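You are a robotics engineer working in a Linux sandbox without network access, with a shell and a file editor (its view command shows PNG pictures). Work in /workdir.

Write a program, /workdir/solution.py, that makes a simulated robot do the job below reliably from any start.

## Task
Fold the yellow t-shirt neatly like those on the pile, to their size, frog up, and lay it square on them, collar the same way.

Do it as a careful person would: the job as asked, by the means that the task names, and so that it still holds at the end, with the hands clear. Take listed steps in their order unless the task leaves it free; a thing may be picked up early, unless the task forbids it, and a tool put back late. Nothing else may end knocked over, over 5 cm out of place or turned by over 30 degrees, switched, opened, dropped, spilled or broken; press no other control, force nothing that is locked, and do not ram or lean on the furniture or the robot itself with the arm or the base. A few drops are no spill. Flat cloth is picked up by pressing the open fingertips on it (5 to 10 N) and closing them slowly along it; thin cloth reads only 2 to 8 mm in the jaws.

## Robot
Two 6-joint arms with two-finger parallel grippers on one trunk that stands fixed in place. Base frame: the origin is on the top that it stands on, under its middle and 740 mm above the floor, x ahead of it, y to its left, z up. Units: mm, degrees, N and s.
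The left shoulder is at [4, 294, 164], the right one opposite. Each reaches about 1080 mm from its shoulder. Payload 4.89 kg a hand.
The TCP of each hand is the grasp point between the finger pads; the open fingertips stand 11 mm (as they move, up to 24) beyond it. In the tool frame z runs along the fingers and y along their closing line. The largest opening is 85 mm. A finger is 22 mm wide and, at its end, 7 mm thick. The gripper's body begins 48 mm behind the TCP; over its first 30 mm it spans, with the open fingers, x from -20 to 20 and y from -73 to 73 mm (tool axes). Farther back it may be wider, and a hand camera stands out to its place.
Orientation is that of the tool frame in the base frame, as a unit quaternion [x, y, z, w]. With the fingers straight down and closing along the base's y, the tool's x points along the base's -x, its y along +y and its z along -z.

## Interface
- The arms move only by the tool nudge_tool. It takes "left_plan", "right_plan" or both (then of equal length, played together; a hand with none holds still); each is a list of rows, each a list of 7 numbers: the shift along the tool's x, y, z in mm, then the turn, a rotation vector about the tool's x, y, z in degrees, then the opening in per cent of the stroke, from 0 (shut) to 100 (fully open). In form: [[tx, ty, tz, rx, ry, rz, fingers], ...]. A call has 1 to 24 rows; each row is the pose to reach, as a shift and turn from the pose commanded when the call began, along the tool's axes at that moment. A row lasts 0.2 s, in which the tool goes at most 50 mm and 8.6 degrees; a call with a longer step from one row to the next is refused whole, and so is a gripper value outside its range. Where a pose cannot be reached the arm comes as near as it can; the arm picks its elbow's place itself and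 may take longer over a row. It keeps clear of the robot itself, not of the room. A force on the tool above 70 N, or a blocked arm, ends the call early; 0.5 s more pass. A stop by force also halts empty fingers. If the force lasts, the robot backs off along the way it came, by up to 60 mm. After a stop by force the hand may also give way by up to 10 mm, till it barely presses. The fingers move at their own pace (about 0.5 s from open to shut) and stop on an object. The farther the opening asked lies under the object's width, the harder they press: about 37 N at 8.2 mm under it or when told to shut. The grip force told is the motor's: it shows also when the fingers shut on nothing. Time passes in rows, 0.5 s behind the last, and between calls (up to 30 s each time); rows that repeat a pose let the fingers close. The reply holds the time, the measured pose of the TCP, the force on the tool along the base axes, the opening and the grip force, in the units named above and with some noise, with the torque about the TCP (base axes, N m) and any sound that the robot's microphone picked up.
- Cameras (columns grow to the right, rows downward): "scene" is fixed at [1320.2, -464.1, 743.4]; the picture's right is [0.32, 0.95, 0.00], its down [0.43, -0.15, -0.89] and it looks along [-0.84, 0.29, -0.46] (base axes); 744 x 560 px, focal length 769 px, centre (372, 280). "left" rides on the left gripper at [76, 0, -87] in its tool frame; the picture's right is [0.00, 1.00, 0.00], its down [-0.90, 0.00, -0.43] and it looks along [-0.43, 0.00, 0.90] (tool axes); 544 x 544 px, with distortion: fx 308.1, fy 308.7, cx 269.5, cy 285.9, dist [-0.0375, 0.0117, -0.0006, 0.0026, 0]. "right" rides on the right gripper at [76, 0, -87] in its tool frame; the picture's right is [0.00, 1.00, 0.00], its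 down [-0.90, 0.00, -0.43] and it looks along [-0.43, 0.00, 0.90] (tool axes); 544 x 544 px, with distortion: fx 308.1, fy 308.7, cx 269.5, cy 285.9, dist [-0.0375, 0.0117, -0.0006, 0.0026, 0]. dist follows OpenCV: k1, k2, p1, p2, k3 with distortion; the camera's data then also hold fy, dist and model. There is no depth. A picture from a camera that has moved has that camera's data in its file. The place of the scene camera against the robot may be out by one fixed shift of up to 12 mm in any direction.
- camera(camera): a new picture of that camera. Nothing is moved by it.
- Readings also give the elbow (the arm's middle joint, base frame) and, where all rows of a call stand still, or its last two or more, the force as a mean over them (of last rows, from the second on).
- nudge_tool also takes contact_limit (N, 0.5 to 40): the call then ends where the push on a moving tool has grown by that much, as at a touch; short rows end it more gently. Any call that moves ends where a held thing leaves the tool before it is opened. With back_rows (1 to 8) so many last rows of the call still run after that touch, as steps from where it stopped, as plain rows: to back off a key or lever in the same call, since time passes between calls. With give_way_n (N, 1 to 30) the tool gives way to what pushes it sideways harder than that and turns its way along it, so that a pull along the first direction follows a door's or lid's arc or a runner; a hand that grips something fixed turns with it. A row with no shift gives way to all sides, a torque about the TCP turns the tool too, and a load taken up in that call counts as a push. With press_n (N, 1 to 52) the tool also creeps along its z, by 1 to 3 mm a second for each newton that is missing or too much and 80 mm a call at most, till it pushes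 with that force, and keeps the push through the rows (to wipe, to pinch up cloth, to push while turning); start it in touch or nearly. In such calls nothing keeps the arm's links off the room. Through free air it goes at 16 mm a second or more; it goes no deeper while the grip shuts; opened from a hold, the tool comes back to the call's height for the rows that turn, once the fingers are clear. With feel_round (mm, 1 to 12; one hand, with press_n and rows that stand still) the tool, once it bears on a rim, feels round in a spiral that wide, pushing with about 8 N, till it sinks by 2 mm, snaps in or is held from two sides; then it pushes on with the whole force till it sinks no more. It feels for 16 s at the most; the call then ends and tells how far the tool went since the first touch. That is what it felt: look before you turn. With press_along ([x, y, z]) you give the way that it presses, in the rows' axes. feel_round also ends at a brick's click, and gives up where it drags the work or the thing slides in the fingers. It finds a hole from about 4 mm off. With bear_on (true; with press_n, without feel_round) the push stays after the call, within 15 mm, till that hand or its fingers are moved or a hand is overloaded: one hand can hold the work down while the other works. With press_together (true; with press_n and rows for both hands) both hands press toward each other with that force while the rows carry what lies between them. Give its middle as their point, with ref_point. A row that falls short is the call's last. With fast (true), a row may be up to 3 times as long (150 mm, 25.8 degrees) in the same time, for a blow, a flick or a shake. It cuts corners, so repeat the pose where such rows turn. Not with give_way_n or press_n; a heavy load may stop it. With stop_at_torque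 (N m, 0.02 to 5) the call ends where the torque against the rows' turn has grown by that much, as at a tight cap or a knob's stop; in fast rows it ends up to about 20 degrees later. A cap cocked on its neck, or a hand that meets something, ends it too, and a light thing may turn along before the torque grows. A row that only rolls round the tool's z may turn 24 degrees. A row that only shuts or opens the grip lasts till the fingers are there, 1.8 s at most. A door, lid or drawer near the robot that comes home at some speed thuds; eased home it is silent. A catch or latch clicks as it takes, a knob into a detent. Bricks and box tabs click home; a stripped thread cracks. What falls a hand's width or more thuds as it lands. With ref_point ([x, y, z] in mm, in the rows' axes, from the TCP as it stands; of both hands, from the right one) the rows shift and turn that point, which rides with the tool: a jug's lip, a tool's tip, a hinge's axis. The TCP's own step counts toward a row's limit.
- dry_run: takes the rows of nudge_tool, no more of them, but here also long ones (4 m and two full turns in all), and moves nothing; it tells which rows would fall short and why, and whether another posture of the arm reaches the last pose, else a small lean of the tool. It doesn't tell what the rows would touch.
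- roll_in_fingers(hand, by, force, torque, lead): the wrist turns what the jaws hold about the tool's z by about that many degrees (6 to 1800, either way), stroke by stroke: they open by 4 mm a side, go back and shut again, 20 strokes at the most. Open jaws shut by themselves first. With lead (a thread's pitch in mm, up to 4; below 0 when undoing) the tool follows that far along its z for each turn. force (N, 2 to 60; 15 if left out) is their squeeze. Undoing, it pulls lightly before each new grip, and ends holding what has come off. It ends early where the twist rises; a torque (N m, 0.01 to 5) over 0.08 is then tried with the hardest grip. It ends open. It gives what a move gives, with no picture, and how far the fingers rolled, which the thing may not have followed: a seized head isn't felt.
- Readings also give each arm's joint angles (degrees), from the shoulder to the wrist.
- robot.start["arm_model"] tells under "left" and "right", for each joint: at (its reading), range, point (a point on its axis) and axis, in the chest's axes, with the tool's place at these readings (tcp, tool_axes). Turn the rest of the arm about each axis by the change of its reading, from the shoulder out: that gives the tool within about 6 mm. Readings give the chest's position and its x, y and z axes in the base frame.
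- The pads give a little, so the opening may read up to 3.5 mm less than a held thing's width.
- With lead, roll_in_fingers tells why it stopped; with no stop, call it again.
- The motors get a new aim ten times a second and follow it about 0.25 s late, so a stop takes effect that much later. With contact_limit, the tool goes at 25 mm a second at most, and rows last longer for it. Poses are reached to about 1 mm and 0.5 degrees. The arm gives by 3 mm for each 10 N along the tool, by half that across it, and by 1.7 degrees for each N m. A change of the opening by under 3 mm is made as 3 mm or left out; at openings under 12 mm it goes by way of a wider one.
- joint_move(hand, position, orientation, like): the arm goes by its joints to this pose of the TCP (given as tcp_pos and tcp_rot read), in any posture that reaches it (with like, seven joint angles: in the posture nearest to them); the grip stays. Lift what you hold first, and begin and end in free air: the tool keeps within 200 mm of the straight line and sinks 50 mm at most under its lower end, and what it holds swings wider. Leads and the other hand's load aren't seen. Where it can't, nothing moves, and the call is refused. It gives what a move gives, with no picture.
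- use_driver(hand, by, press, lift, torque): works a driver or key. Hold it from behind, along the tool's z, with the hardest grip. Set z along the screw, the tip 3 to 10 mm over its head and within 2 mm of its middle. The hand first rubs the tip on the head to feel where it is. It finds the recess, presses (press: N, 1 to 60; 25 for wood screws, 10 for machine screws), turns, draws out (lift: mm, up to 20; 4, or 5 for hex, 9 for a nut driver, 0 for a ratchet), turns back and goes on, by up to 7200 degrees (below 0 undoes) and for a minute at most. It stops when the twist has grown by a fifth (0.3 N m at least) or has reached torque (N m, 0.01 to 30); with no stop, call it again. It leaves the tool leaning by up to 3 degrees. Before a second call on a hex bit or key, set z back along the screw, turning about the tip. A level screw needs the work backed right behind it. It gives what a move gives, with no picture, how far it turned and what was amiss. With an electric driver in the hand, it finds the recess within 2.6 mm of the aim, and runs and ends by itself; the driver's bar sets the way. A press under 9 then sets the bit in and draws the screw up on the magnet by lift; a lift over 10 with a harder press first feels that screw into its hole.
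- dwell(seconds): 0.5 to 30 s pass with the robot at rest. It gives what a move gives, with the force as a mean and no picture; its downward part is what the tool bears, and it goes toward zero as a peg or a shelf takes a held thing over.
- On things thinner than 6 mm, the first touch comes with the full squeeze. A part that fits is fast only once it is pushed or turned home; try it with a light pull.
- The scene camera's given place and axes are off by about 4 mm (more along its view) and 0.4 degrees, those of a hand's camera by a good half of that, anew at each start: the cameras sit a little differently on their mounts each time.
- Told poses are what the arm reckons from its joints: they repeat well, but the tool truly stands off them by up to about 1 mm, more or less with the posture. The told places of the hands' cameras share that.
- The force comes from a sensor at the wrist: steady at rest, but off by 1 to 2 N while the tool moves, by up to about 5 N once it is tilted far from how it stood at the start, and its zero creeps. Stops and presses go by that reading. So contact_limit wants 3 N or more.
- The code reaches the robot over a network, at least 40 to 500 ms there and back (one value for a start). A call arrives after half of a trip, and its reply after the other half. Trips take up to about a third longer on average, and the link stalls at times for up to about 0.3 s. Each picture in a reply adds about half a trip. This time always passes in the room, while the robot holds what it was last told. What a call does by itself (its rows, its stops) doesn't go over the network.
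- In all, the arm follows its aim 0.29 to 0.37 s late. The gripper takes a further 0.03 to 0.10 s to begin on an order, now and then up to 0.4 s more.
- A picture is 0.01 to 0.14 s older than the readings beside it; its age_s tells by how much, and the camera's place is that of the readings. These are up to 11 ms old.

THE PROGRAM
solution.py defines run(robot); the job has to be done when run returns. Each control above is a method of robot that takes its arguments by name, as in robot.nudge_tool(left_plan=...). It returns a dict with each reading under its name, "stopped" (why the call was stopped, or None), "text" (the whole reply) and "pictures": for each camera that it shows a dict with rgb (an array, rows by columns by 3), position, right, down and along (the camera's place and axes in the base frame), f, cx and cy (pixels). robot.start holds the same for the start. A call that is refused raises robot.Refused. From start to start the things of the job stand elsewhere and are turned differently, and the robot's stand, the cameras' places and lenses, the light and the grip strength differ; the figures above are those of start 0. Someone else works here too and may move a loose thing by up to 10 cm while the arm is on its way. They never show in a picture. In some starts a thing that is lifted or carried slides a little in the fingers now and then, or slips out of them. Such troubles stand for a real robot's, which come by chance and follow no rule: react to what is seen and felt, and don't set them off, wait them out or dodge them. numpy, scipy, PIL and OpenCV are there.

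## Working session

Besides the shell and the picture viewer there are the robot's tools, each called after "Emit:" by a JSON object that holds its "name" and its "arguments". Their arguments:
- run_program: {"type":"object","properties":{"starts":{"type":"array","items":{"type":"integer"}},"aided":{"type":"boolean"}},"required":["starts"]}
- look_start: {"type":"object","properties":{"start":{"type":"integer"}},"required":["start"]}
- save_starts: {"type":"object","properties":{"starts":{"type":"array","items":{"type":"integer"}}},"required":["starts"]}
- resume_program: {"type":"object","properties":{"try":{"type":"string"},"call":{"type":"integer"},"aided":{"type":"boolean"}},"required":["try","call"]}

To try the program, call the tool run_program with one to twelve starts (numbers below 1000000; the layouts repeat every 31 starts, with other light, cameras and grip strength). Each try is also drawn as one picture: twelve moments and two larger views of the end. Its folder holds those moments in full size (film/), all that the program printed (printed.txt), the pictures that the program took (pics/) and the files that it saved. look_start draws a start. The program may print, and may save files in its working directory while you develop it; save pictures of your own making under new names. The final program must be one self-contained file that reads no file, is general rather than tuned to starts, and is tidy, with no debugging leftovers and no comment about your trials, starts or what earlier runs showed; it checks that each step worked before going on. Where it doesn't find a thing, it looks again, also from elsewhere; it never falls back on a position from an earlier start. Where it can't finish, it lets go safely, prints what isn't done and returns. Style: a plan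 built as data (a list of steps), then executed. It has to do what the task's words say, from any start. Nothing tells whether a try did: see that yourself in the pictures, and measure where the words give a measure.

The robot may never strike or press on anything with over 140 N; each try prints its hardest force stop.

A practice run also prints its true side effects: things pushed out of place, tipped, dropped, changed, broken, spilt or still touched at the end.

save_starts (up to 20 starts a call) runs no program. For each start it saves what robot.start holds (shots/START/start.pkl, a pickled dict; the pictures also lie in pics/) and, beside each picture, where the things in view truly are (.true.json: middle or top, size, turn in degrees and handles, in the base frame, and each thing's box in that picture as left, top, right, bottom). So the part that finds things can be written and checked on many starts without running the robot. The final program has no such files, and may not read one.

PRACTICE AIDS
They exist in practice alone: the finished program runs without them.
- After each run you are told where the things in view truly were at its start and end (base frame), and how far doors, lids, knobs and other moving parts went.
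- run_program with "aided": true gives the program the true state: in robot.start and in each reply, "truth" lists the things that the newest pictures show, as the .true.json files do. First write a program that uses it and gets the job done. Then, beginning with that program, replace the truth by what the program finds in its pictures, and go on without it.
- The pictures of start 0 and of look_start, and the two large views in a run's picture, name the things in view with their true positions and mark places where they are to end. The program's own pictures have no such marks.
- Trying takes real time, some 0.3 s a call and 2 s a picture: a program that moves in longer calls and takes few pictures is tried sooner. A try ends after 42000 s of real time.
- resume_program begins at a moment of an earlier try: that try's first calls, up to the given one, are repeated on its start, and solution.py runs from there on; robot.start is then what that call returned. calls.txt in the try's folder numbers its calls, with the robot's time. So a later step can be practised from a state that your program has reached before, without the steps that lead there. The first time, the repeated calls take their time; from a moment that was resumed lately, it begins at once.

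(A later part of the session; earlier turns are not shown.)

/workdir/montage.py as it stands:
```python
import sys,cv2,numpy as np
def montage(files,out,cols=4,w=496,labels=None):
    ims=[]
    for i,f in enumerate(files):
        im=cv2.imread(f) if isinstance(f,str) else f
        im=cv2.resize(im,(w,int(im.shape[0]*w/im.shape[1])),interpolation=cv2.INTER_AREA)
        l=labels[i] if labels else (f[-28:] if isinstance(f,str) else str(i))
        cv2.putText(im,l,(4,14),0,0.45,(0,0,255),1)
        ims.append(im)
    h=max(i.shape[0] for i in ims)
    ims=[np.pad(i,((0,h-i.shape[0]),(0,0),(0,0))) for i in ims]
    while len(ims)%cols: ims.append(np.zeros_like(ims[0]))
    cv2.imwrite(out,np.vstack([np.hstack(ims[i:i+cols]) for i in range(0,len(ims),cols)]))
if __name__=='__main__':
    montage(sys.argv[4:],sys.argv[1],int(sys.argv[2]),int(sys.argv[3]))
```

View /workdir/view/a.png

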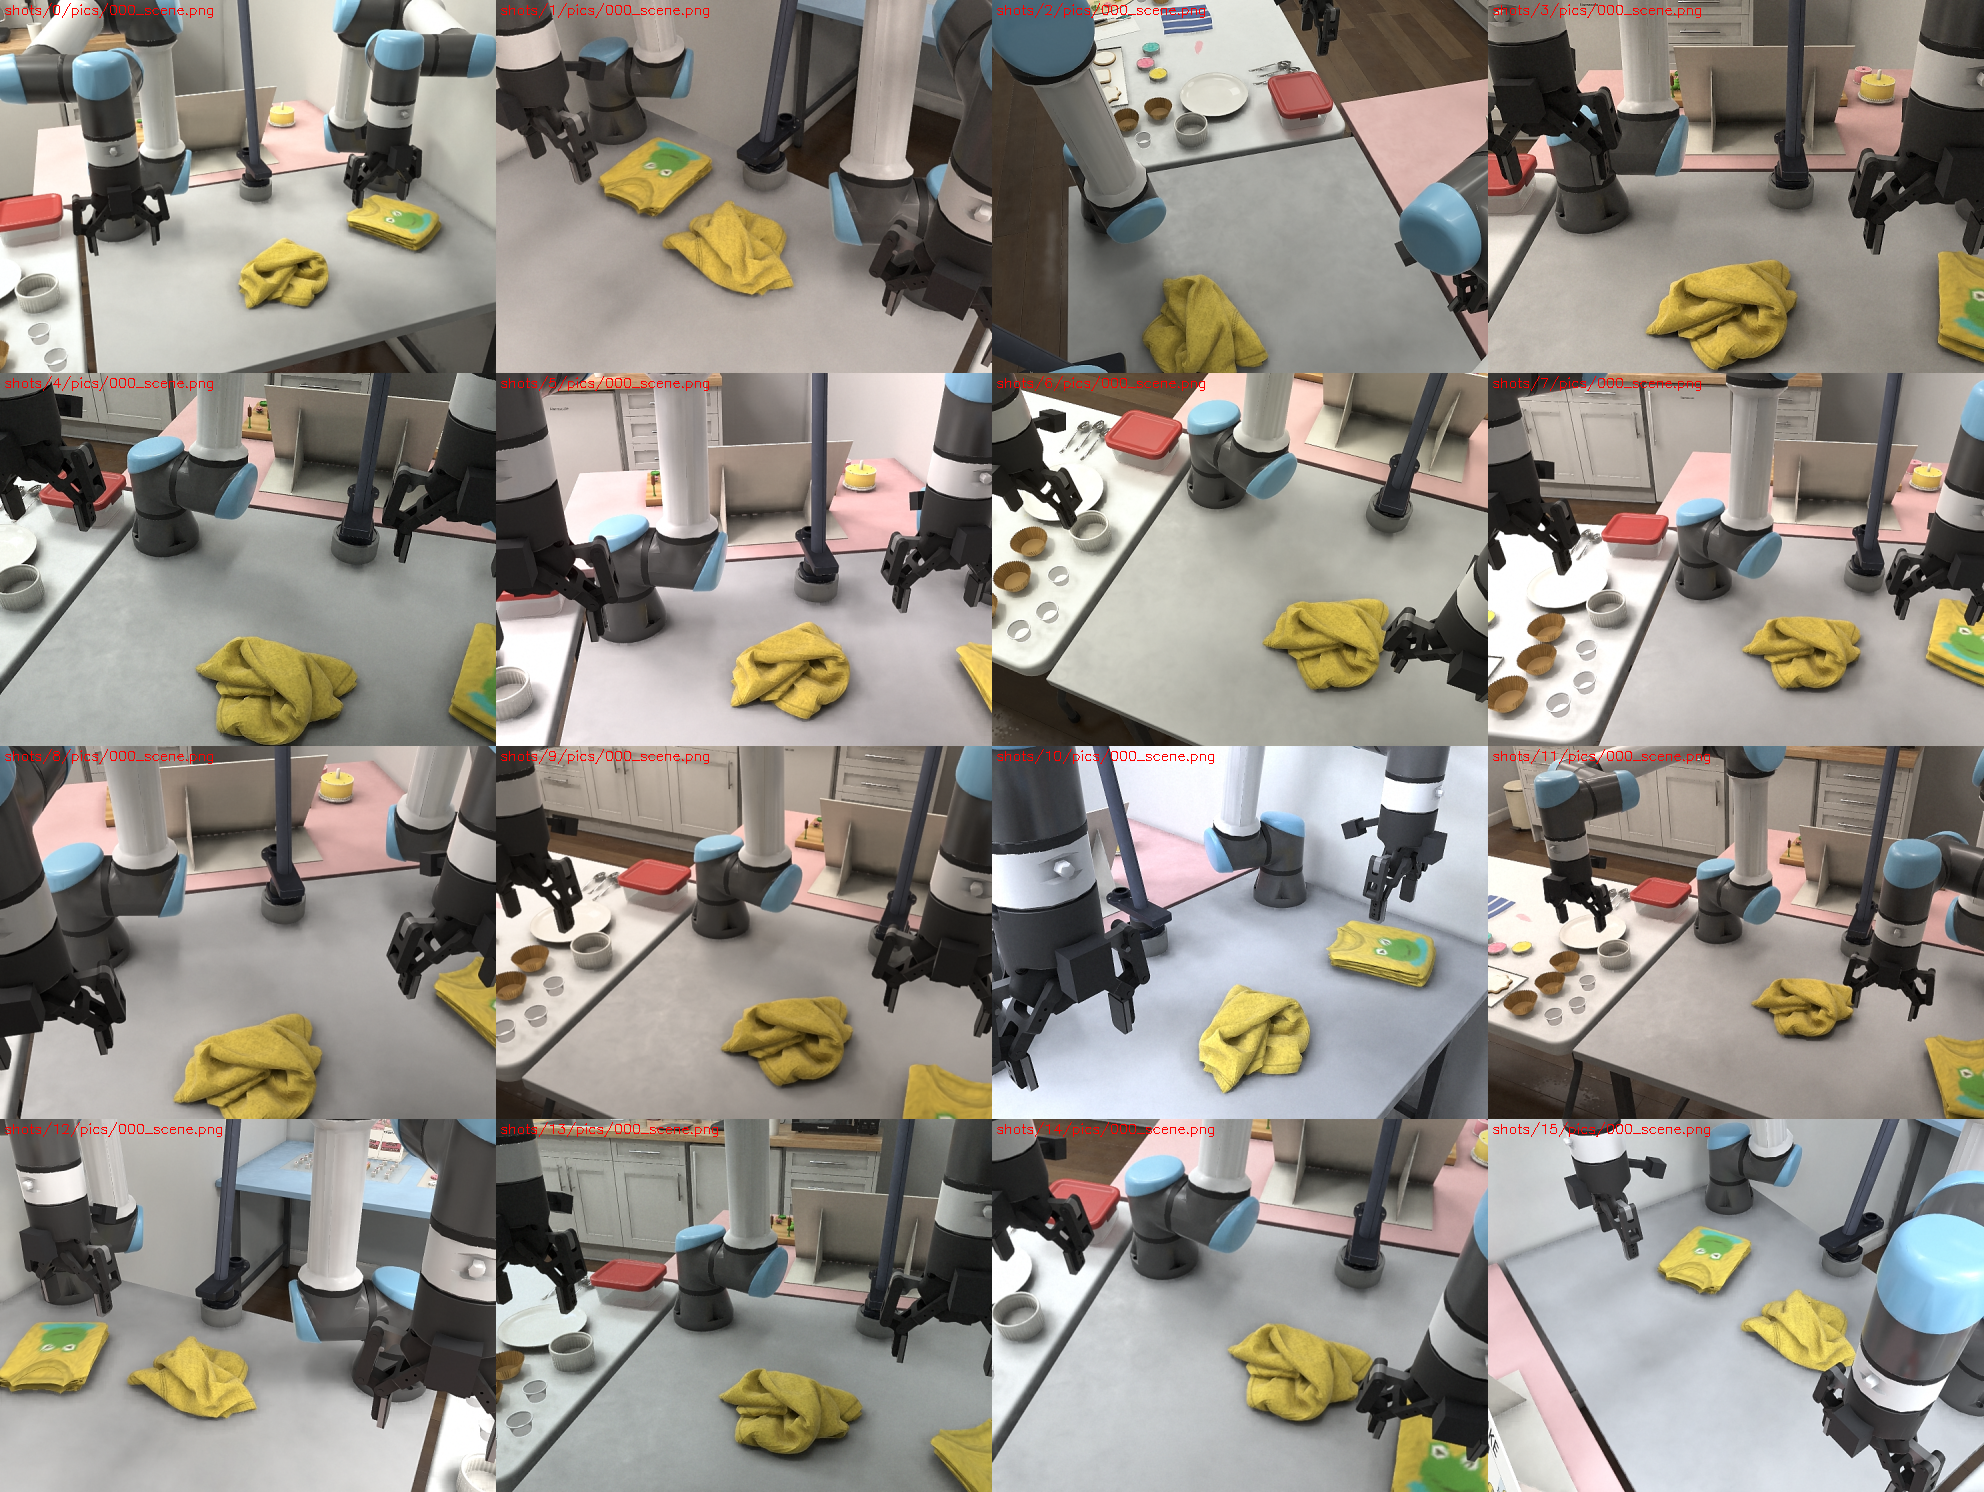

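View /workdir/view/b.png

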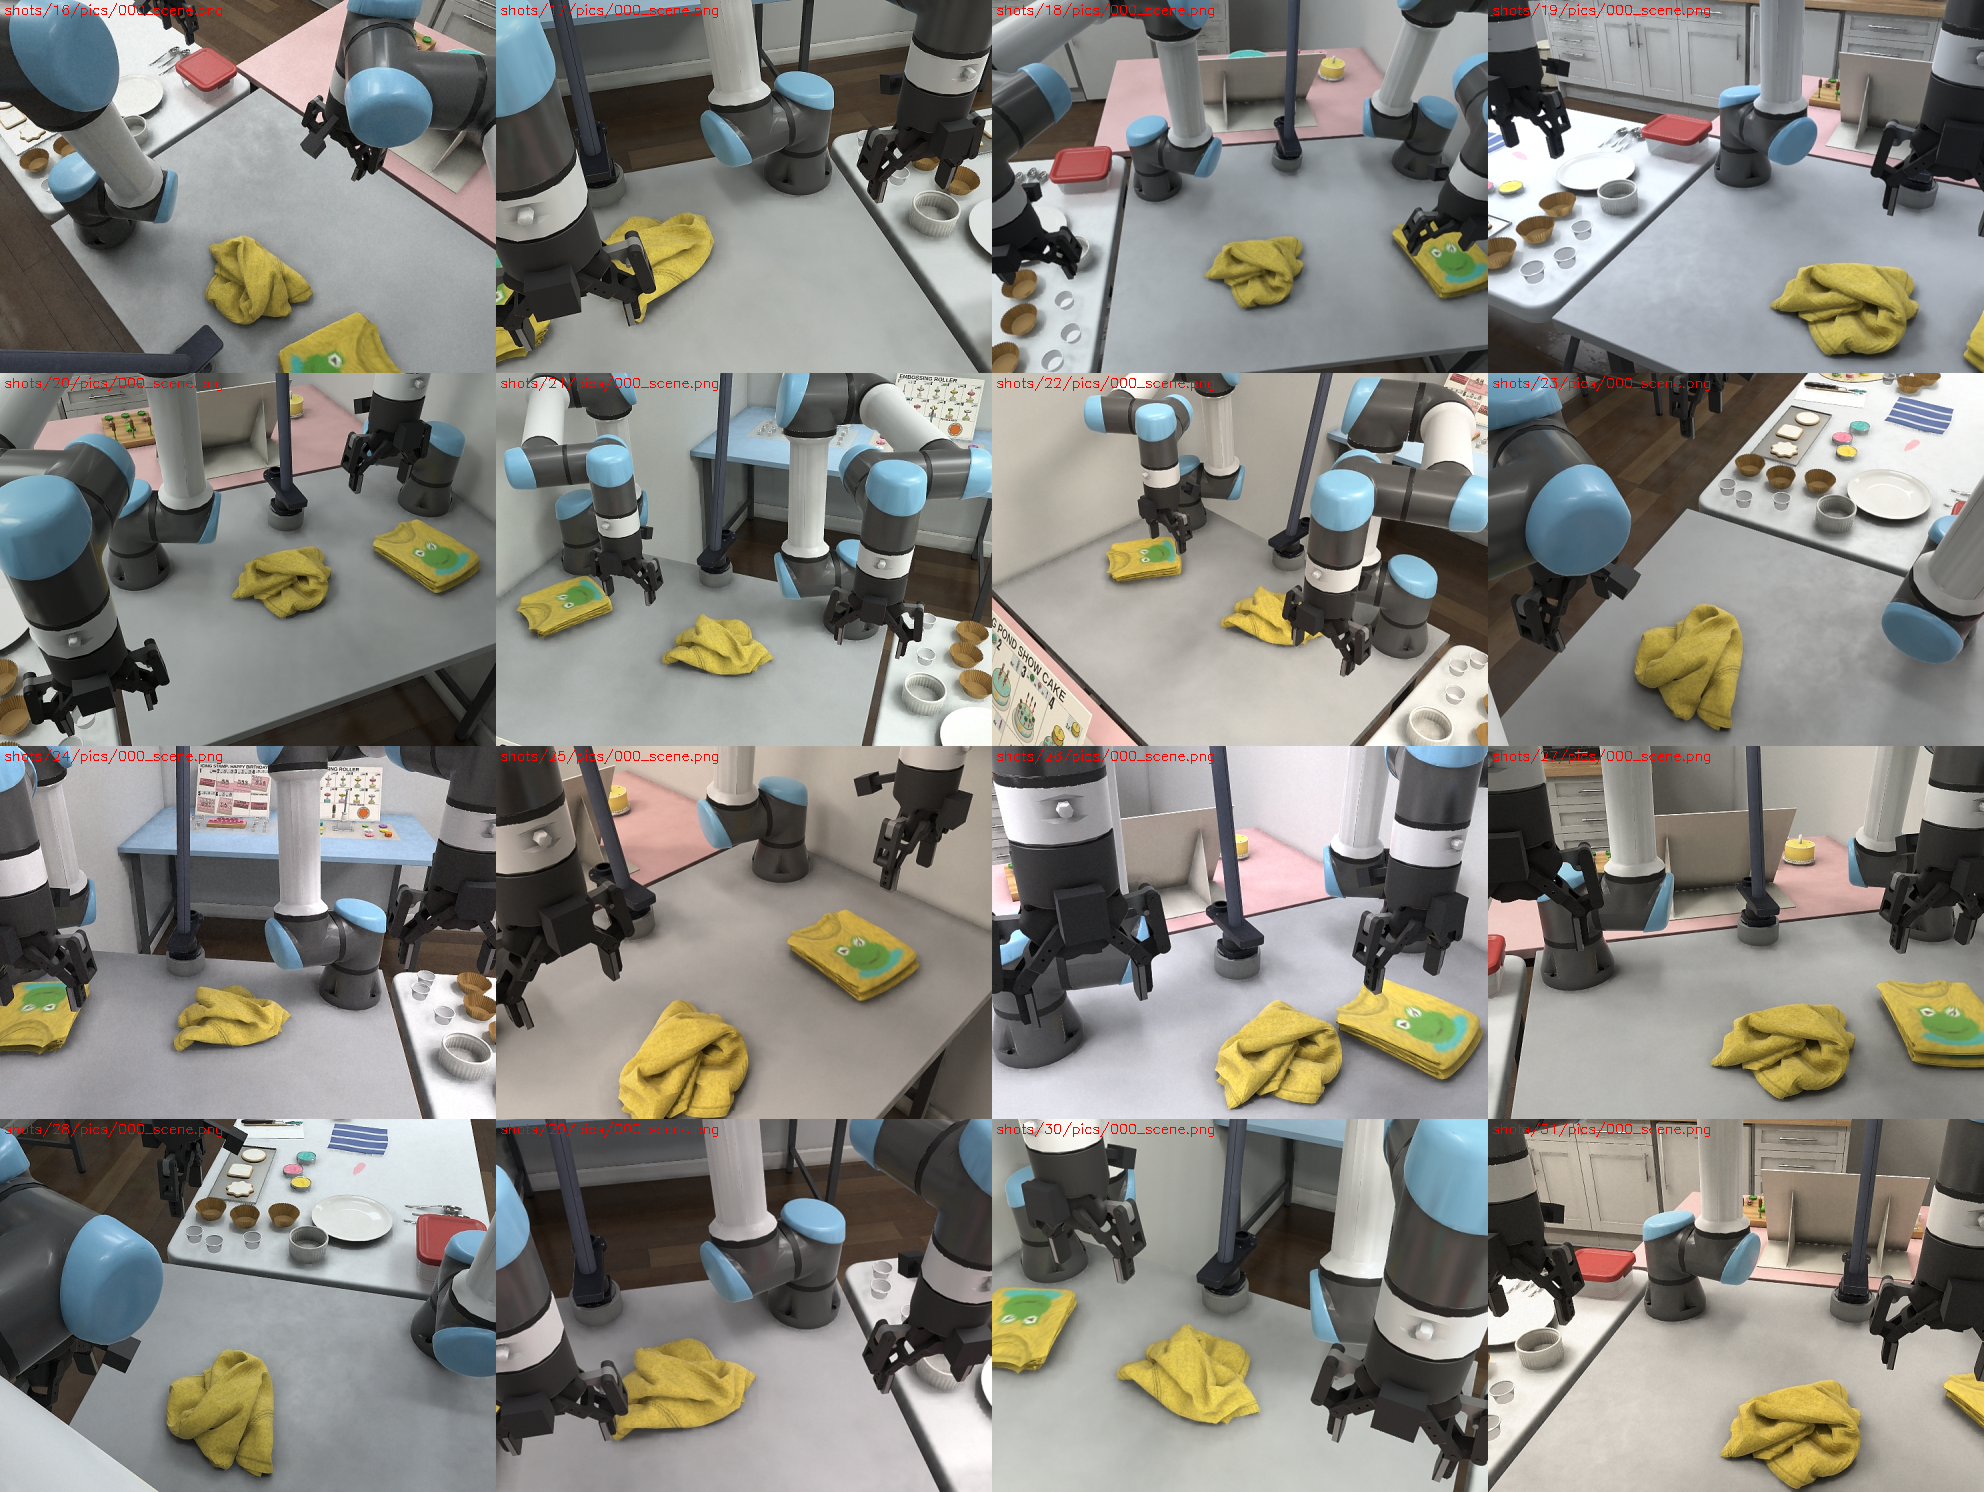

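```bash
cd /workdir; python3 - <<'E'
import json,pickle,numpy as np
for i in [1,3,4,9,12,16,26,29]:
    for c in ['scene']:
        t=json.load(open(f'shots/{i}/pics/000_{c}.true.json'))
        for x in t['things']:
            if 'shirt' in x['name']: print(i,x)
        print([ (x['name'],x['centre']) for x in t['things'] if 'shirt' not in x['name']], [k for k in t if k not in('things',)])
E
python3 montage.py view/a.png 4 496 $(for i in 1 2 3 9 12 16 26 29; do echo shots/$i/pics/000_left.png shots/$i/pics/000_right.png; done)
```

```text
1 {'name': 'yellow t-shirt', 'centre': [229.0, 79.0, 26.0], 'corners': [[293.0, 175.0, 8.0], [132.0, 145.0, 5.0], [147.0, 22.0, 31.0], [299.0, -36.0, 8.0]], 'top_z': 73.0, 'own_corners': [[245.0, 68.0, 1.0], [228.0, 133.0, 1.0], [217.0, 174.0, 5.0], [272.0, -10.0, 1.0]], 'lies_open': 0.24, 'neck': [261.0, 190.0, 1.0], 'box': [250, 301, 447, 444]}
[('lid', [590.0, 645.0, 66.0]), ('sprinkle dish', [280.0, 620.0, 23.0]), ('take-home box', [590.0, 645.0, 34.0]), ('side plate', [370.0, 760.0, 10.0])] ['time_s']
3 {'name': 'yellow t-shirt', 'centre': [345.0, -120.0, 26.0], 'corners': [[242.0, -33.0, 8.0], [315.0, -231.0, 8.0], [458.0, -152.0, 5.0], [405.0, -39.0, 31.0]], 'top_z': 73.0, 'own_corners': [[327.0, -114.0, 1.0], [363.0, -171.0, 1.0], [387.0, -206.0, 5.0], [276.0, -49.0, 1.0]], 'lies_open': 0.24, 'neck': [350.0, -235.0, 1.0], 'box': [236, 390, 464, 555]}
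3 {'name': 'folded yellow t-shirt', 'centre': [342.0, 301.0, 31.0], 'size': [189.0, 229.0, 21.0], 'yaw': 70.0, 'tilt': 0, 'foot_top_z': [21.0, 42.0], 'box': [675, 377, 744, 524]}
3 {'name': 'folded yellow t-shirt', 'centre': [348.0, 306.0, 10.0], 'size': [189.0, 229.0, 21.0], 'yaw': 68.0, 'tilt': 0, 'foot_top_z': [-2.0, 22.0], 'box': [675, 478, 744, 544]}
[('empty portion cup', [534.0, -584.0, 15.0])] ['time_s']
4 {'name': 'yellow t-shirt', 'centre': [410.0, -81.0, 26.0], 'corners': [[341.0, -173.0, 8.0], [503.0, -152.0, 5.0], [495.0, -28.0, 31.0], [346.0, 38.0, 8.0]], 'top_z': 73.0, 'own_corners': [[395.0, -69.0, 1.0], [408.0, -135.0, 1.0], [416.0, -176.0, 5.0], [372.0, 10.0, 1.0]], 'lies_open': 0.24, 'neck': [371.0, -190.0, 1.0], 'box': [293, 396, 536, 559]}
4 {'name': 'folded yellow t-shirt', 'centre': [309.0, 293.0, 31.0], 'size': [189.0, 229.0, 21.0], 'yaw': 72.0, 'tilt': 0, 'foot_top_z': [21.0, 42.0], 'box': [677, 375, 744, 536]}
4 {'name': 'folded yellow t-shirt', 'centre': [313.0, 299.0, 10.0], 'size': [189.0, 229.0, 21.0], 'yaw': 69.0, 'tilt': 0, 'foot_top_z': [-2.0, 22.0], 'box': [673, 495, 744, 555]}
[('empty portion cup', [534.0, -584.0, 15.0]), ('empty portion cup', [450.0, -616.0, 15.0]), ('empty portion cup', [590.0, -610.0, 15.0])] ['time_s']
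9 {'name': 'yellow t-shirt', 'centre': [369.0, -109.0, 26.0], 'corners': [[245.0, -55.0, 8.0], [372.0, -224.0, 8.0], [486.0, -107.0, 5.0], [403.0, -14.0, 31.0]], 'top_z': 73.0, 'own_corners': [[350.0, -109.0, 1.0], [401.0, -152.0, 1.0], [433.0, -179.0, 5.0], [282.0, -61.0, 1.0]], 'lies_open': 0.24, 'neck': [407.0, -218.0, 1.0], 'box': [337, 376, 536, 510]}
9 {'name': 'folded yellow t-shirt', 'centre': [462.0, 187.0, 31.0], 'size': [189.0, 229.0, 21.0], 'yaw': 90.0, 'tilt': 0, 'foot_top_z': [21.0, 42.0], 'box': [610, 477, 744, 560]}
9 {'name': 'folded yellow t-shirt', 'centre': [463.0, 197.0, 10.0], 'size': [189.0, 229.0, 21.0], 'yaw': 87.0, 'tilt': 0, 'foot_top_z': [-2.0, 22.0]}
[('empty portion cup', [534.0, -584.0, 15.0]), ('empty portion cup', [590.0, -610.0, 15.0]), ('empty portion cup', [450.0, -616.0, 15.0]), ('empty baking case', [580.0, -720.0, 15.0])] ['time_s']
12 {'name': 'yellow t-shirt', 'centre': [249.0, 74.0, 26.0], 'corners': [[321.0, 164.0, 8.0], [158.0, 148.0, 5.0], [162.0, 24.0, 31.0], [308.0, -47.0, 8.0]], 'top_z': 73.0, 'own_corners': [[263.0, 62.0, 1.0], [252.0, 128.0, 1.0], [245.0, 169.0, 5.0], [283.0, -18.0, 1.0]], 'lies_open': 0.24, 'neck': [291.0, 182.0, 1.0], 'box': [191, 326, 386, 450]}
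12 {'name': 'folded yellow t-shirt', 'centre': [313.0, -224.0, 31.0], 'size': [189.0, 229.0, 21.0], 'yaw': -66.0, 'tilt': 0, 'foot_top_z': [21.0, 42.0], 'box': [0, 305, 162, 401]}
12 {'name': 'folded yellow t-shirt', 'centre': [315.0, -233.0, 10.0], 'size': [189.0, 229.0, 21.0], 'yaw': -69.0, 'tilt': 0, 'foot_top_z': [-2.0, 22.0], 'box': [0, 318, 164, 412]}
[('lid', [590.0, 645.0, 66.0]), ('teaspoon', [566.0, 793.0, 7.0]), ('sprinkle dish', [280.0, 620.0, 23.0]), ('side plate', [370.0, 760.0, 10.0])] ['time_s']
16 {'name': 'yellow t-shirt', 'centre': [223.0, 47.0, 26.0], 'corners': [[305.0, -61.0, 8.0], [276.0, 149.0, 8.0], [120.0, 102.0, 5.0], [148.0, -19.0, 31.0]], 'top_z': 73.0, 'own_corners': [[240.0, 37.0, 1.0], [216.0, 100.0, 1.0], [201.0, 139.0, 5.0], [275.0, -37.0, 1.0]], 'lies_open': 0.24, 'neck': [244.0, 160.0, 1.0], 'box': [307, 353, 470, 487]}
16 {'name': 'folded yellow t-shirt', 'centre': [216.0, -214.0, 31.0], 'size': [189.0, 229.0, 21.0], 'yaw': -113.0, 'tilt': 0, 'foot_top_z': [21.0, 42.0], 'box': [419, 469, 605, 560]}
16 {'name': 'folded yellow t-shirt', 'centre': [210.0, -216.0, 10.0], 'size': [189.0, 229.0, 21.0], 'yaw': -115.0, 'tilt': 0, 'foot_top_z': [-2.0, 22.0], 'box': [417, 531, 426, 560]}
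[('lid', [590.0, 645.0, 66.0]), ('take-home box', [590.0, 645.0, 34.0]), ('sprinkle dish', [280.0, 620.0, 23.0]), ('side plate', [370.0, 760.0, 10.0]), ('teaspoon', [566.0, 793.0, 7.0])] ['time_s']
26 {'name': 'yellow t-shirt', 'centre': [288.0, -64.0, 26.0], 'corners': [[171.0, 5.0, 8.0], [277.0, -178.0, 8.0], [404.0, -75.0, 5.0], [333.0, 26.0, 31.0]], 'top_z': 73.0, 'own_corners': [[269.0, -61.0, 1.0], [314.0, -110.0, 1.0], [343.0, -141.0, 5.0], [208.0, -5.0, 1.0]], 'lies_open': 0.24, 'neck': [312.0, -176.0, 1.0], 'box': [334, 381, 525, 545]}
26 {'name': 'folded yellow t-shirt', 'centre': [330.0, 169.0, 31.0], 'size': [189.0, 229.0, 21.0], 'yaw': 113.0, 'tilt': 0, 'foot_top_z': [21.0, 42.0], 'box': [516, 350, 732, 486]}
26 {'name': 'folded yellow t-shirt', 'centre': [328.0, 178.0, 10.0], 'size': [189.0, 229.0, 21.0], 'yaw': 111.0, 'tilt': 0, 'foot_top_z': [-2.0, 22.0], 'box': [520, 418, 737, 501]}
[('empty portion cup', [434.0, -584.0, 15.0]), ('empty portion cup', [490.0, -610.0, 15.0]), ('empty portion cup', [350.0, -616.0, 15.0])] ['time_s']
29 {'name': 'yellow t-shirt', 'centre': [239.0, 140.0, 26.0], 'corners': [[317.0, 29.0, 8.0], [295.0, 240.0, 8.0], [137.0, 198.0, 5.0], [161.0, 76.0, 31.0]], 'top_z': 73.0, 'own_corners': [[255.0, 130.0, 1.0], [233.0, 193.0, 1.0], [220.0, 233.0, 5.0], [288.0, 54.0, 1.0]], 'lies_open': 0.23, 'neck': [263.0, 252.0, 1.0], 'box': [174, 329, 390, 483]}
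29 {'name': 'folded yellow t-shirt', 'centre': [281.0, -239.0, 31.0], 'size': [189.0, 229.0, 21.0], 'yaw': -93.0, 'tilt': 0, 'foot_top_z': [21.0, 42.0], 'box': [0, 430, 5, 440]}
29 {'name': 'folded yellow t-shirt', 'centre': [279.0, -251.0, 10.0], 'size': [189.0, 229.0, 21.0], 'yaw': -96.0, 'tilt': 0, 'foot_top_z': [-2.0, 22.0]}
[('lid', [590.0, 645.0, 66.0]), ('take-home box', [590.0, 645.0, 34.0]), ('sprinkle dish', [280.0, 620.0, 23.0])] ['time_s']
```

View /workdir/view/a.png

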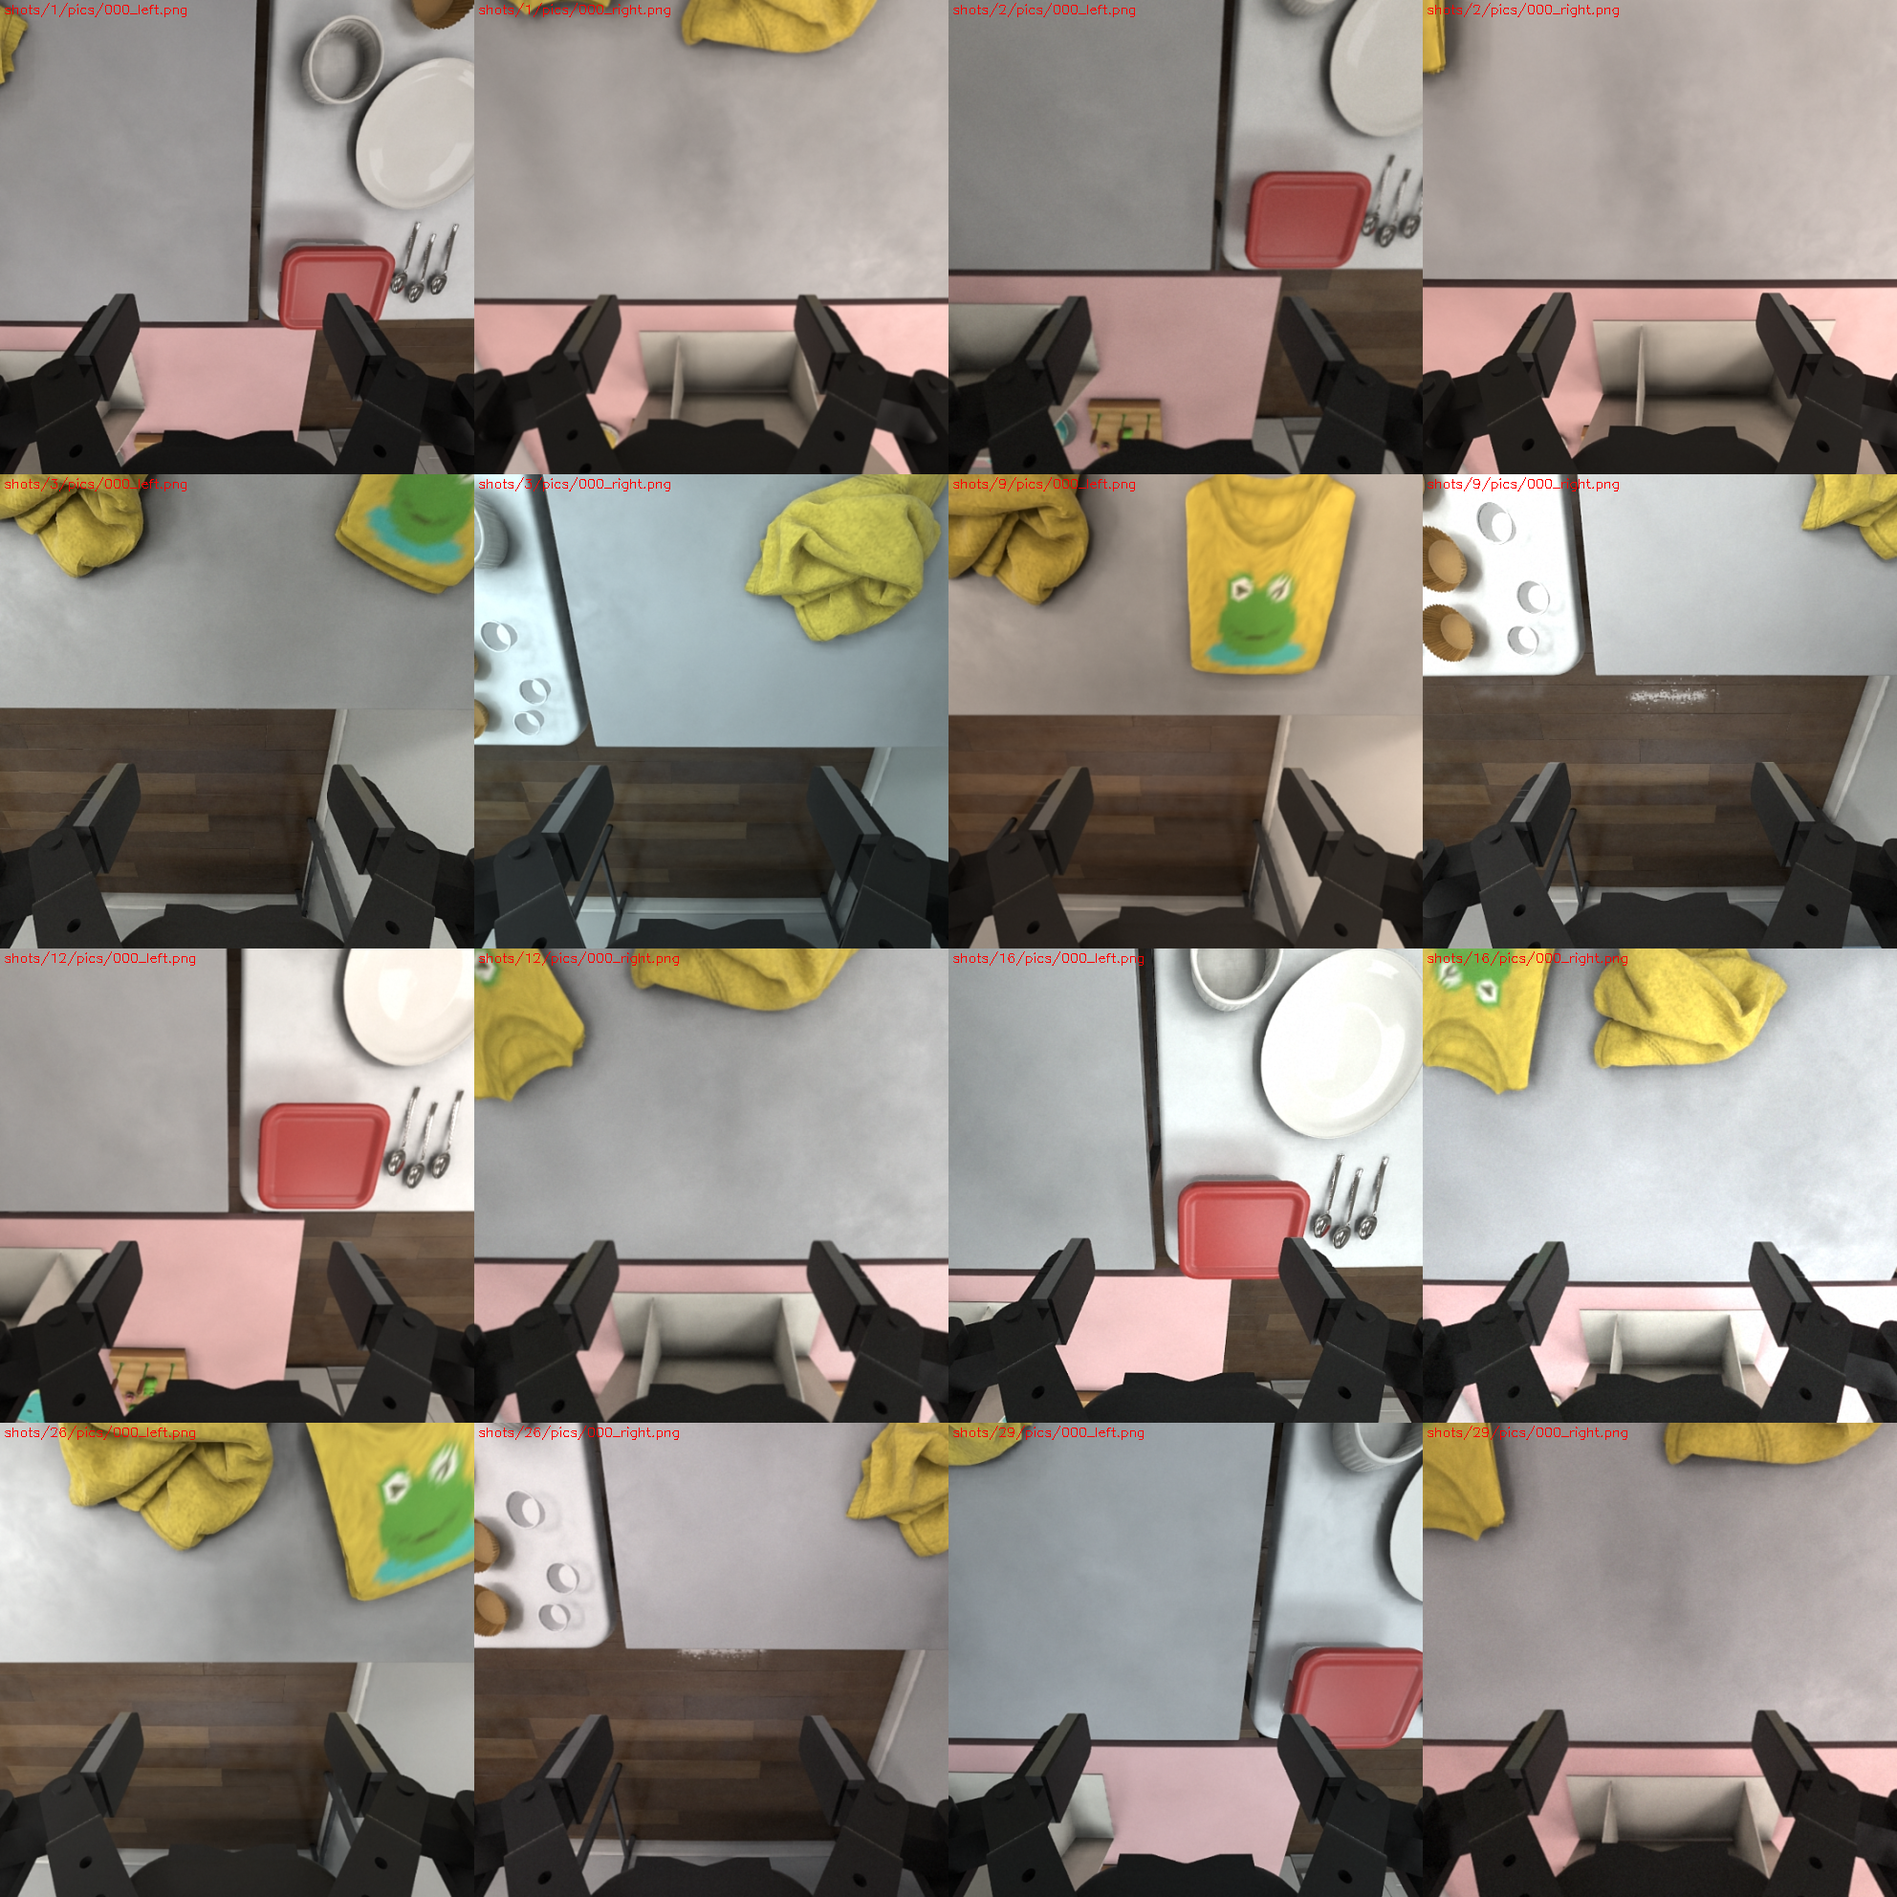

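View /workdir/runs/002_start1/pics/000_scene.png

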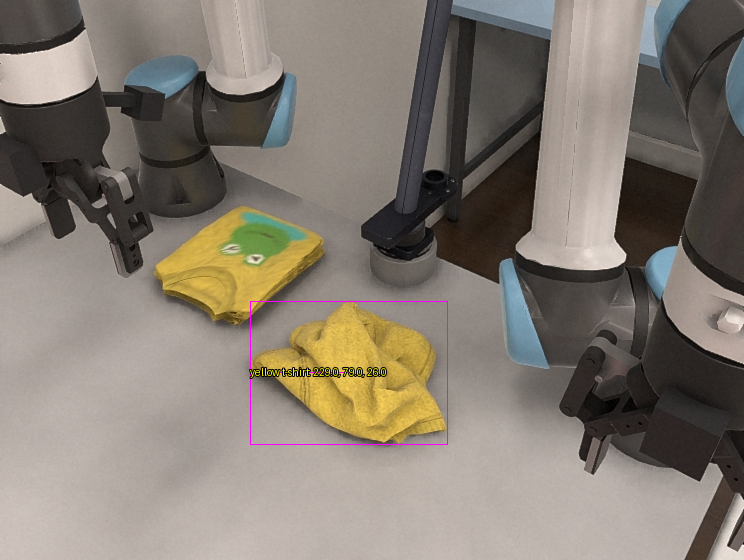

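```bash
mkdir -p /workdir/dev; cd /workdir/dev; cat > lib0.py <<'E'
import time, pickle, json
import numpy as np, cv2
from scipy.spatial.transform import Rotation as Rot, Slerp
np.set_printoptions(precision=1,suppress=True,linewidth=200)
HANDS=('left','right')
DOWN=np.diag([-1.,1.,-1.])
def rz(a): return Rot.from_euler('z',a,degrees=True).as_matrix()
def ry(a): return Rot.from_euler('y',a,degrees=True).as_matrix()
def rx(a): return Rot.from_euler('x',a,degrees=True).as_matrix()
def ori(yaw=0,pitch=0,roll=0):
    # pitch>0: fingers point forward (along yaw)
    return rz(yaw)@ry(-pitch)@rx(roll)@DOWN
class Rig:
    def __init__(s,robot):
        s.r=robot; s.last=robot.start; s.cmd={}; s.grip={}; s.n=0
        for h in HANDS:
            s.sync(h); w=s.last[h+'_gripper_width']; s.grip[h]=0. if s.last[h+'_finger_force']>5 else min(100.,w/0.85)
    def meas(s,h): return np.array(s.last[h+'_tcp_pos'],float),Rot.from_quat(s.last[h+'_tcp_rot']).as_matrix()
    def sync(s,h): s.cmd[h]=s.meas(h)
    def send(s,paths,**kw):
        # paths: hand -> list of (p,R,g)
        n=len(next(iter(paths.values())))
        for i in range(0,n,24):
            a={}
            for h,P in paths.items():
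                p0,R0=s.cmd[h]
                a[h+'_plan']=[[*map(float,R0.T@(p-p0)),*map(float,Rot.from_matrix(R0.T@R).as_rotvec(degrees=True)),float(g)] for p,R,g in P[i:i+24]]
            t0=time.time()
            s.last=o=s.r.nudge_tool(**a,**kw)
            for h,P in paths.items():
                p,R,g=P[i:i+24][-1]; s.cmd[h]=(p,R); s.grip[h]=g
                e=s.meas(h)[0]-p
                print(f"  t={o['t']:.1f} real={time.time()-t0:.1f} {h} at {s.meas(h)[0]} err {e} F {o[h+'_force']} w {o[h+'_gripper_width']} gf {o[h+'_finger_force']} q {o[h+'_joint angles']} stop {o['stopped']} pics {list(o.get('pictures',{}))}")
                if o['stopped'] or np.linalg.norm(e)>4 or 'press_n' in kw: s.sync(h)
            if o['stopped']: print(o['text']); break
        return s.last
    def move(s,v=40,w=7,hold=0,**tg):
        # tg: hand -> list of waypoints (p,R,g); None keeps
        kw={k:tg.pop(k) for k in list(tg) if k not in HANDS}
        tg={h:(x if isinstance(x,list) else [x]) for h,x in tg.items()}
        cur={h:(*s.cmd[h],s.grip[h]) for h in tg}; paths={h:[] for h in tg}
        for k in range(len(next(iter(tg.values())))):
            nx={h:tuple(cur[h][j] if tg[h][k][j] is None else (np.array(tg[h][k][j],float)) for j in range(3)) for h in tg}
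            n=1
            for h in tg:
                n=max(n,int(np.ceil(np.linalg.norm(nx[h][0]-cur[h][0])/v)),int(np.ceil(np.degrees(Rot.from_matrix(cur[h][1].T@nx[h][1]).magnitude())/w)))
            for h in tg:
                rv=Rot.from_matrix(cur[h][1].T@nx[h][1]).as_rotvec()
                for i in range(1,n+1):
                    u=i/n
                    paths[h].append((cur[h][0]+(nx[h][0]-cur[h][0])*u,cur[h][1]@Rot.from_rotvec(rv*u).as_matrix(),cur[h][2]+(nx[h][2]-cur[h][2])*u))
            cur=nx
        for h in tg: paths[h]+= [paths[h][-1]]*hold
        return s.send(paths,**kw)
    def pic(s,c):
        t0=time.time()
        o=s.r.camera(camera=c); s.n+=1
        p=o['pictures'][c]
        tr=[x for x in o.get('truth',[]) if x['name']=='yellow t-shirt'] if isinstance(o.get('truth',[]),list) else o.get('truth')
        print(f"pic {c} t={o.get('t')} real={time.time()-t0:.1f}",tr)
        return p
E
cat > e1.py <<'E'
def run(robot):
    g=Rig(robot)
    print(robot.start.get('truth'))
    g.move(left=([380,150,450],ori(0,-10),100),right=([420,-250,450],ori(0,-10),100))
    print(g.last['text'])
    g.pic('left'); g.pic('right')
    g.move(right=[([414,-74,150],ori(0),60),([414,-74,90],None,60)],left=[([400,300,400],ori(0),100),(None,None,None)])
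    g.pic('right')
    g.move(right=([414,-74,10],None,60),v=10,contact_limit=6)
    g.move(right=(None,None,0),hold=4)
    g.pic('right')
    g.move(right=([414,-74,600],None,0),hold=3)
    g.pic('scene')
    g.move(left=([400,350,300],ori(-90,60),100))
    g.pic('left')
E
cat > /workdir/mk.sh <<'E'
#!/bin/bash
cd /workdir/dev; cat "$@" > ../solution.py
E
chmod +x /workdir/mk.sh; /workdir/mk.sh lib0.py e1.py
```

```text
(no output)
```

Emit:
{"name": "run_program", "arguments": {"starts": [0], "aided": true}}

```text
start 0: the program ran to its end; ended at 20 s after 12 calls; force stops 0; side effects: party tee is still touched; picture: runs/004_start0/film.png
truly, at the start (base frame, mm): yellow t-shirt middle [414.0, -74.0, 26.0], its own corners (two of the hem, then the upper outer ends) [[395.0, -73.0, 1.0], [445.0, -117.0, 1.0], [477.0, -145.0, 5.0], [329.0, -24.0, 1.0]], the middle of its top edge [450.0, -183.0, 1.0], 24% lying open; empty portion cup middle [534.0, -584.0, 15.0], turned 90.0 degrees; empty portion cup middle [590.0, -610.0, 15.0], turned 90.0 degrees; empty portion cup middle [450.0, -616.0, 15.0], turned 90.0 degrees; empty baking case middle [580.0, -720.0, 15.0], turned 90.0 degrees; empty baking case middle [488.0, -706.0, 15.0], turned 90.0 degrees; sprinkle dish middle [320.0, -620.0, 23.0], turned 90.0 degrees
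truly, at the end (base frame, mm): yellow t-shirt middle [411.0, -72.0, 497.0], its own corners (two of the hem, then the upper outer ends) [[383.0, -28.0, 335.0], [386.0, -76.0, 333.0], [486.0, -67.0, 512.0], [343.0, -75.0, 444.0]], the middle of its top edge [465.0, -130.0, 473.0], 14% lying open; folded yellow t-shirt middle [299.0, 287.0, 31.0], turned 125.0 degrees; folded yellow t-shirt middle [297.0, 298.0, 10.0], turned 122.0 degrees
[]
pic right t=None real=6.4 [{'name': 'yellow t-shirt', 'centre': [414.0, -72.0, 16.0], 'corners': [[286.0, -17.0, 8.0], [437.0, -190.0, 2.0], [533.0, -72.0, 5.0], [376.0, 23.0, 8.0]], 'top_z': 54.0, 'own_corners': [[389.0, -73.0, 1.0], [448.0, -111.0, 1.0], [478.0, -138.0, 8.0], [328.0, -24.0, 1.0]], 'lies_open': 0.24, 'neck': [455.0, -183.0, 2.0]}]
  t=16.4 real=117.2 right at [412.3 -76.9 598.5] err [-1.7 -2.9 -1.5] F [-0.3, -0.3, -0.6] w 9.6 gf 32.5 q [28.4, 10.8, 0.0, 37.8, 48.5, 90.0, 28.3] stop None pics []
pic scene t=None real=3.3 [{'name': 'yellow t-shirt', 'centre': [411.0, -72.0, 497.0], 'corners': [[342.0, -115.0, 504.0], [480.0, -126.0, 535.0], [489.0, -24.0, 361.0], [358.0, -2.0, 475.0]], 'top_z': 599.0, 'own_corners': [[383.0, -28.0, 335.0], [386.0, -77.0, 333.0], [486.0, -67.0, 512.0], [344.0, -75.0, 444.0]], 'lies_open': 0.14, 'neck': [465.0, -130.0, 473.0]}]
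  t=19.7 real=64.3 left at [399.6 308.6 355.9] err [ -0.4 -41.4  55.9] F [-0.5, -0.2, 0.0] w 85.2 gf 0.1 q [-26.0, -33.4, 0.0, 116.2, 83.3, 61.7, -62.3] stop stopped in row 9 (left hand): the arm was blocked (forearm on something outside); the commanded pose is now the measured one pics []
t: 19.7
left_tcp_pos: [399.6, 308.6, 355.9]
left_tcp_rot: [0.303, 0.921, -0.173, 0.173]
left_force: [-0.5, -0.2, 0.0]
left_ft_torque: [0.1, -0.07, 0.04]
left_gripper_width: 85.2
left_finger_force: 0.1
left_joint angles: [-26.0, -33.4, 0.0, 116.2, 83.3, 61.7, -62.3]
left_elbow: [-146.8, 310.9, 519.1]
right_tcp_pos: [412.4, -76.9, 598.5]
right_tcp_rot: [-0.002, 1.0, 0.0, -0.001]
right_force: [-0.2, -0.2, -0.3]
right_ft_torque: [0.02, -0.03, 0.02]
right_gripper_width: 9.6
right_finger_force: 32.1
right_joint angles: [28.4, 10.8, 0.0, 37.8, 48.5, 90.0, 28.3]
right_elbow: [127.1, -376.2, 582.1]
left joints allow a turn about the tool's z of: [110.0, -230.0]
the left forearm leant on something, up to 33 N
chest position: [-0.0, 0.1, 164.0]
chest axes: [[1.0, 0.0, 0.0], [0.0, 1.0, 0.0], [0.0, 0.0, 1.0]]
stops so far: 1
stopped in row 9 (left hand): the arm was blocked (forearm on something outside); the commanded pose is now the measured one
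pic left t=None real=4.3 [{'name': 'yellow t-shirt', 'centre': [411.0, -72.0, 497.0], 'corners': [[342.0, -115.0, 504.0], [480.0, -126.0, 535.0], [489.0, -25.0, 361.0], [358.0, -2.0, 475.0]], 'top_z': 599.0, 'own_corners': [[383.0, -28.0, 335.0], [386.0, -76.0, 333.0], [486.0, -67.0, 512.0], [343.0, -75.0, 444.0]], 'lies_open': 0.14, 'neck': [465.0, -130.0, 473.0]}]
```

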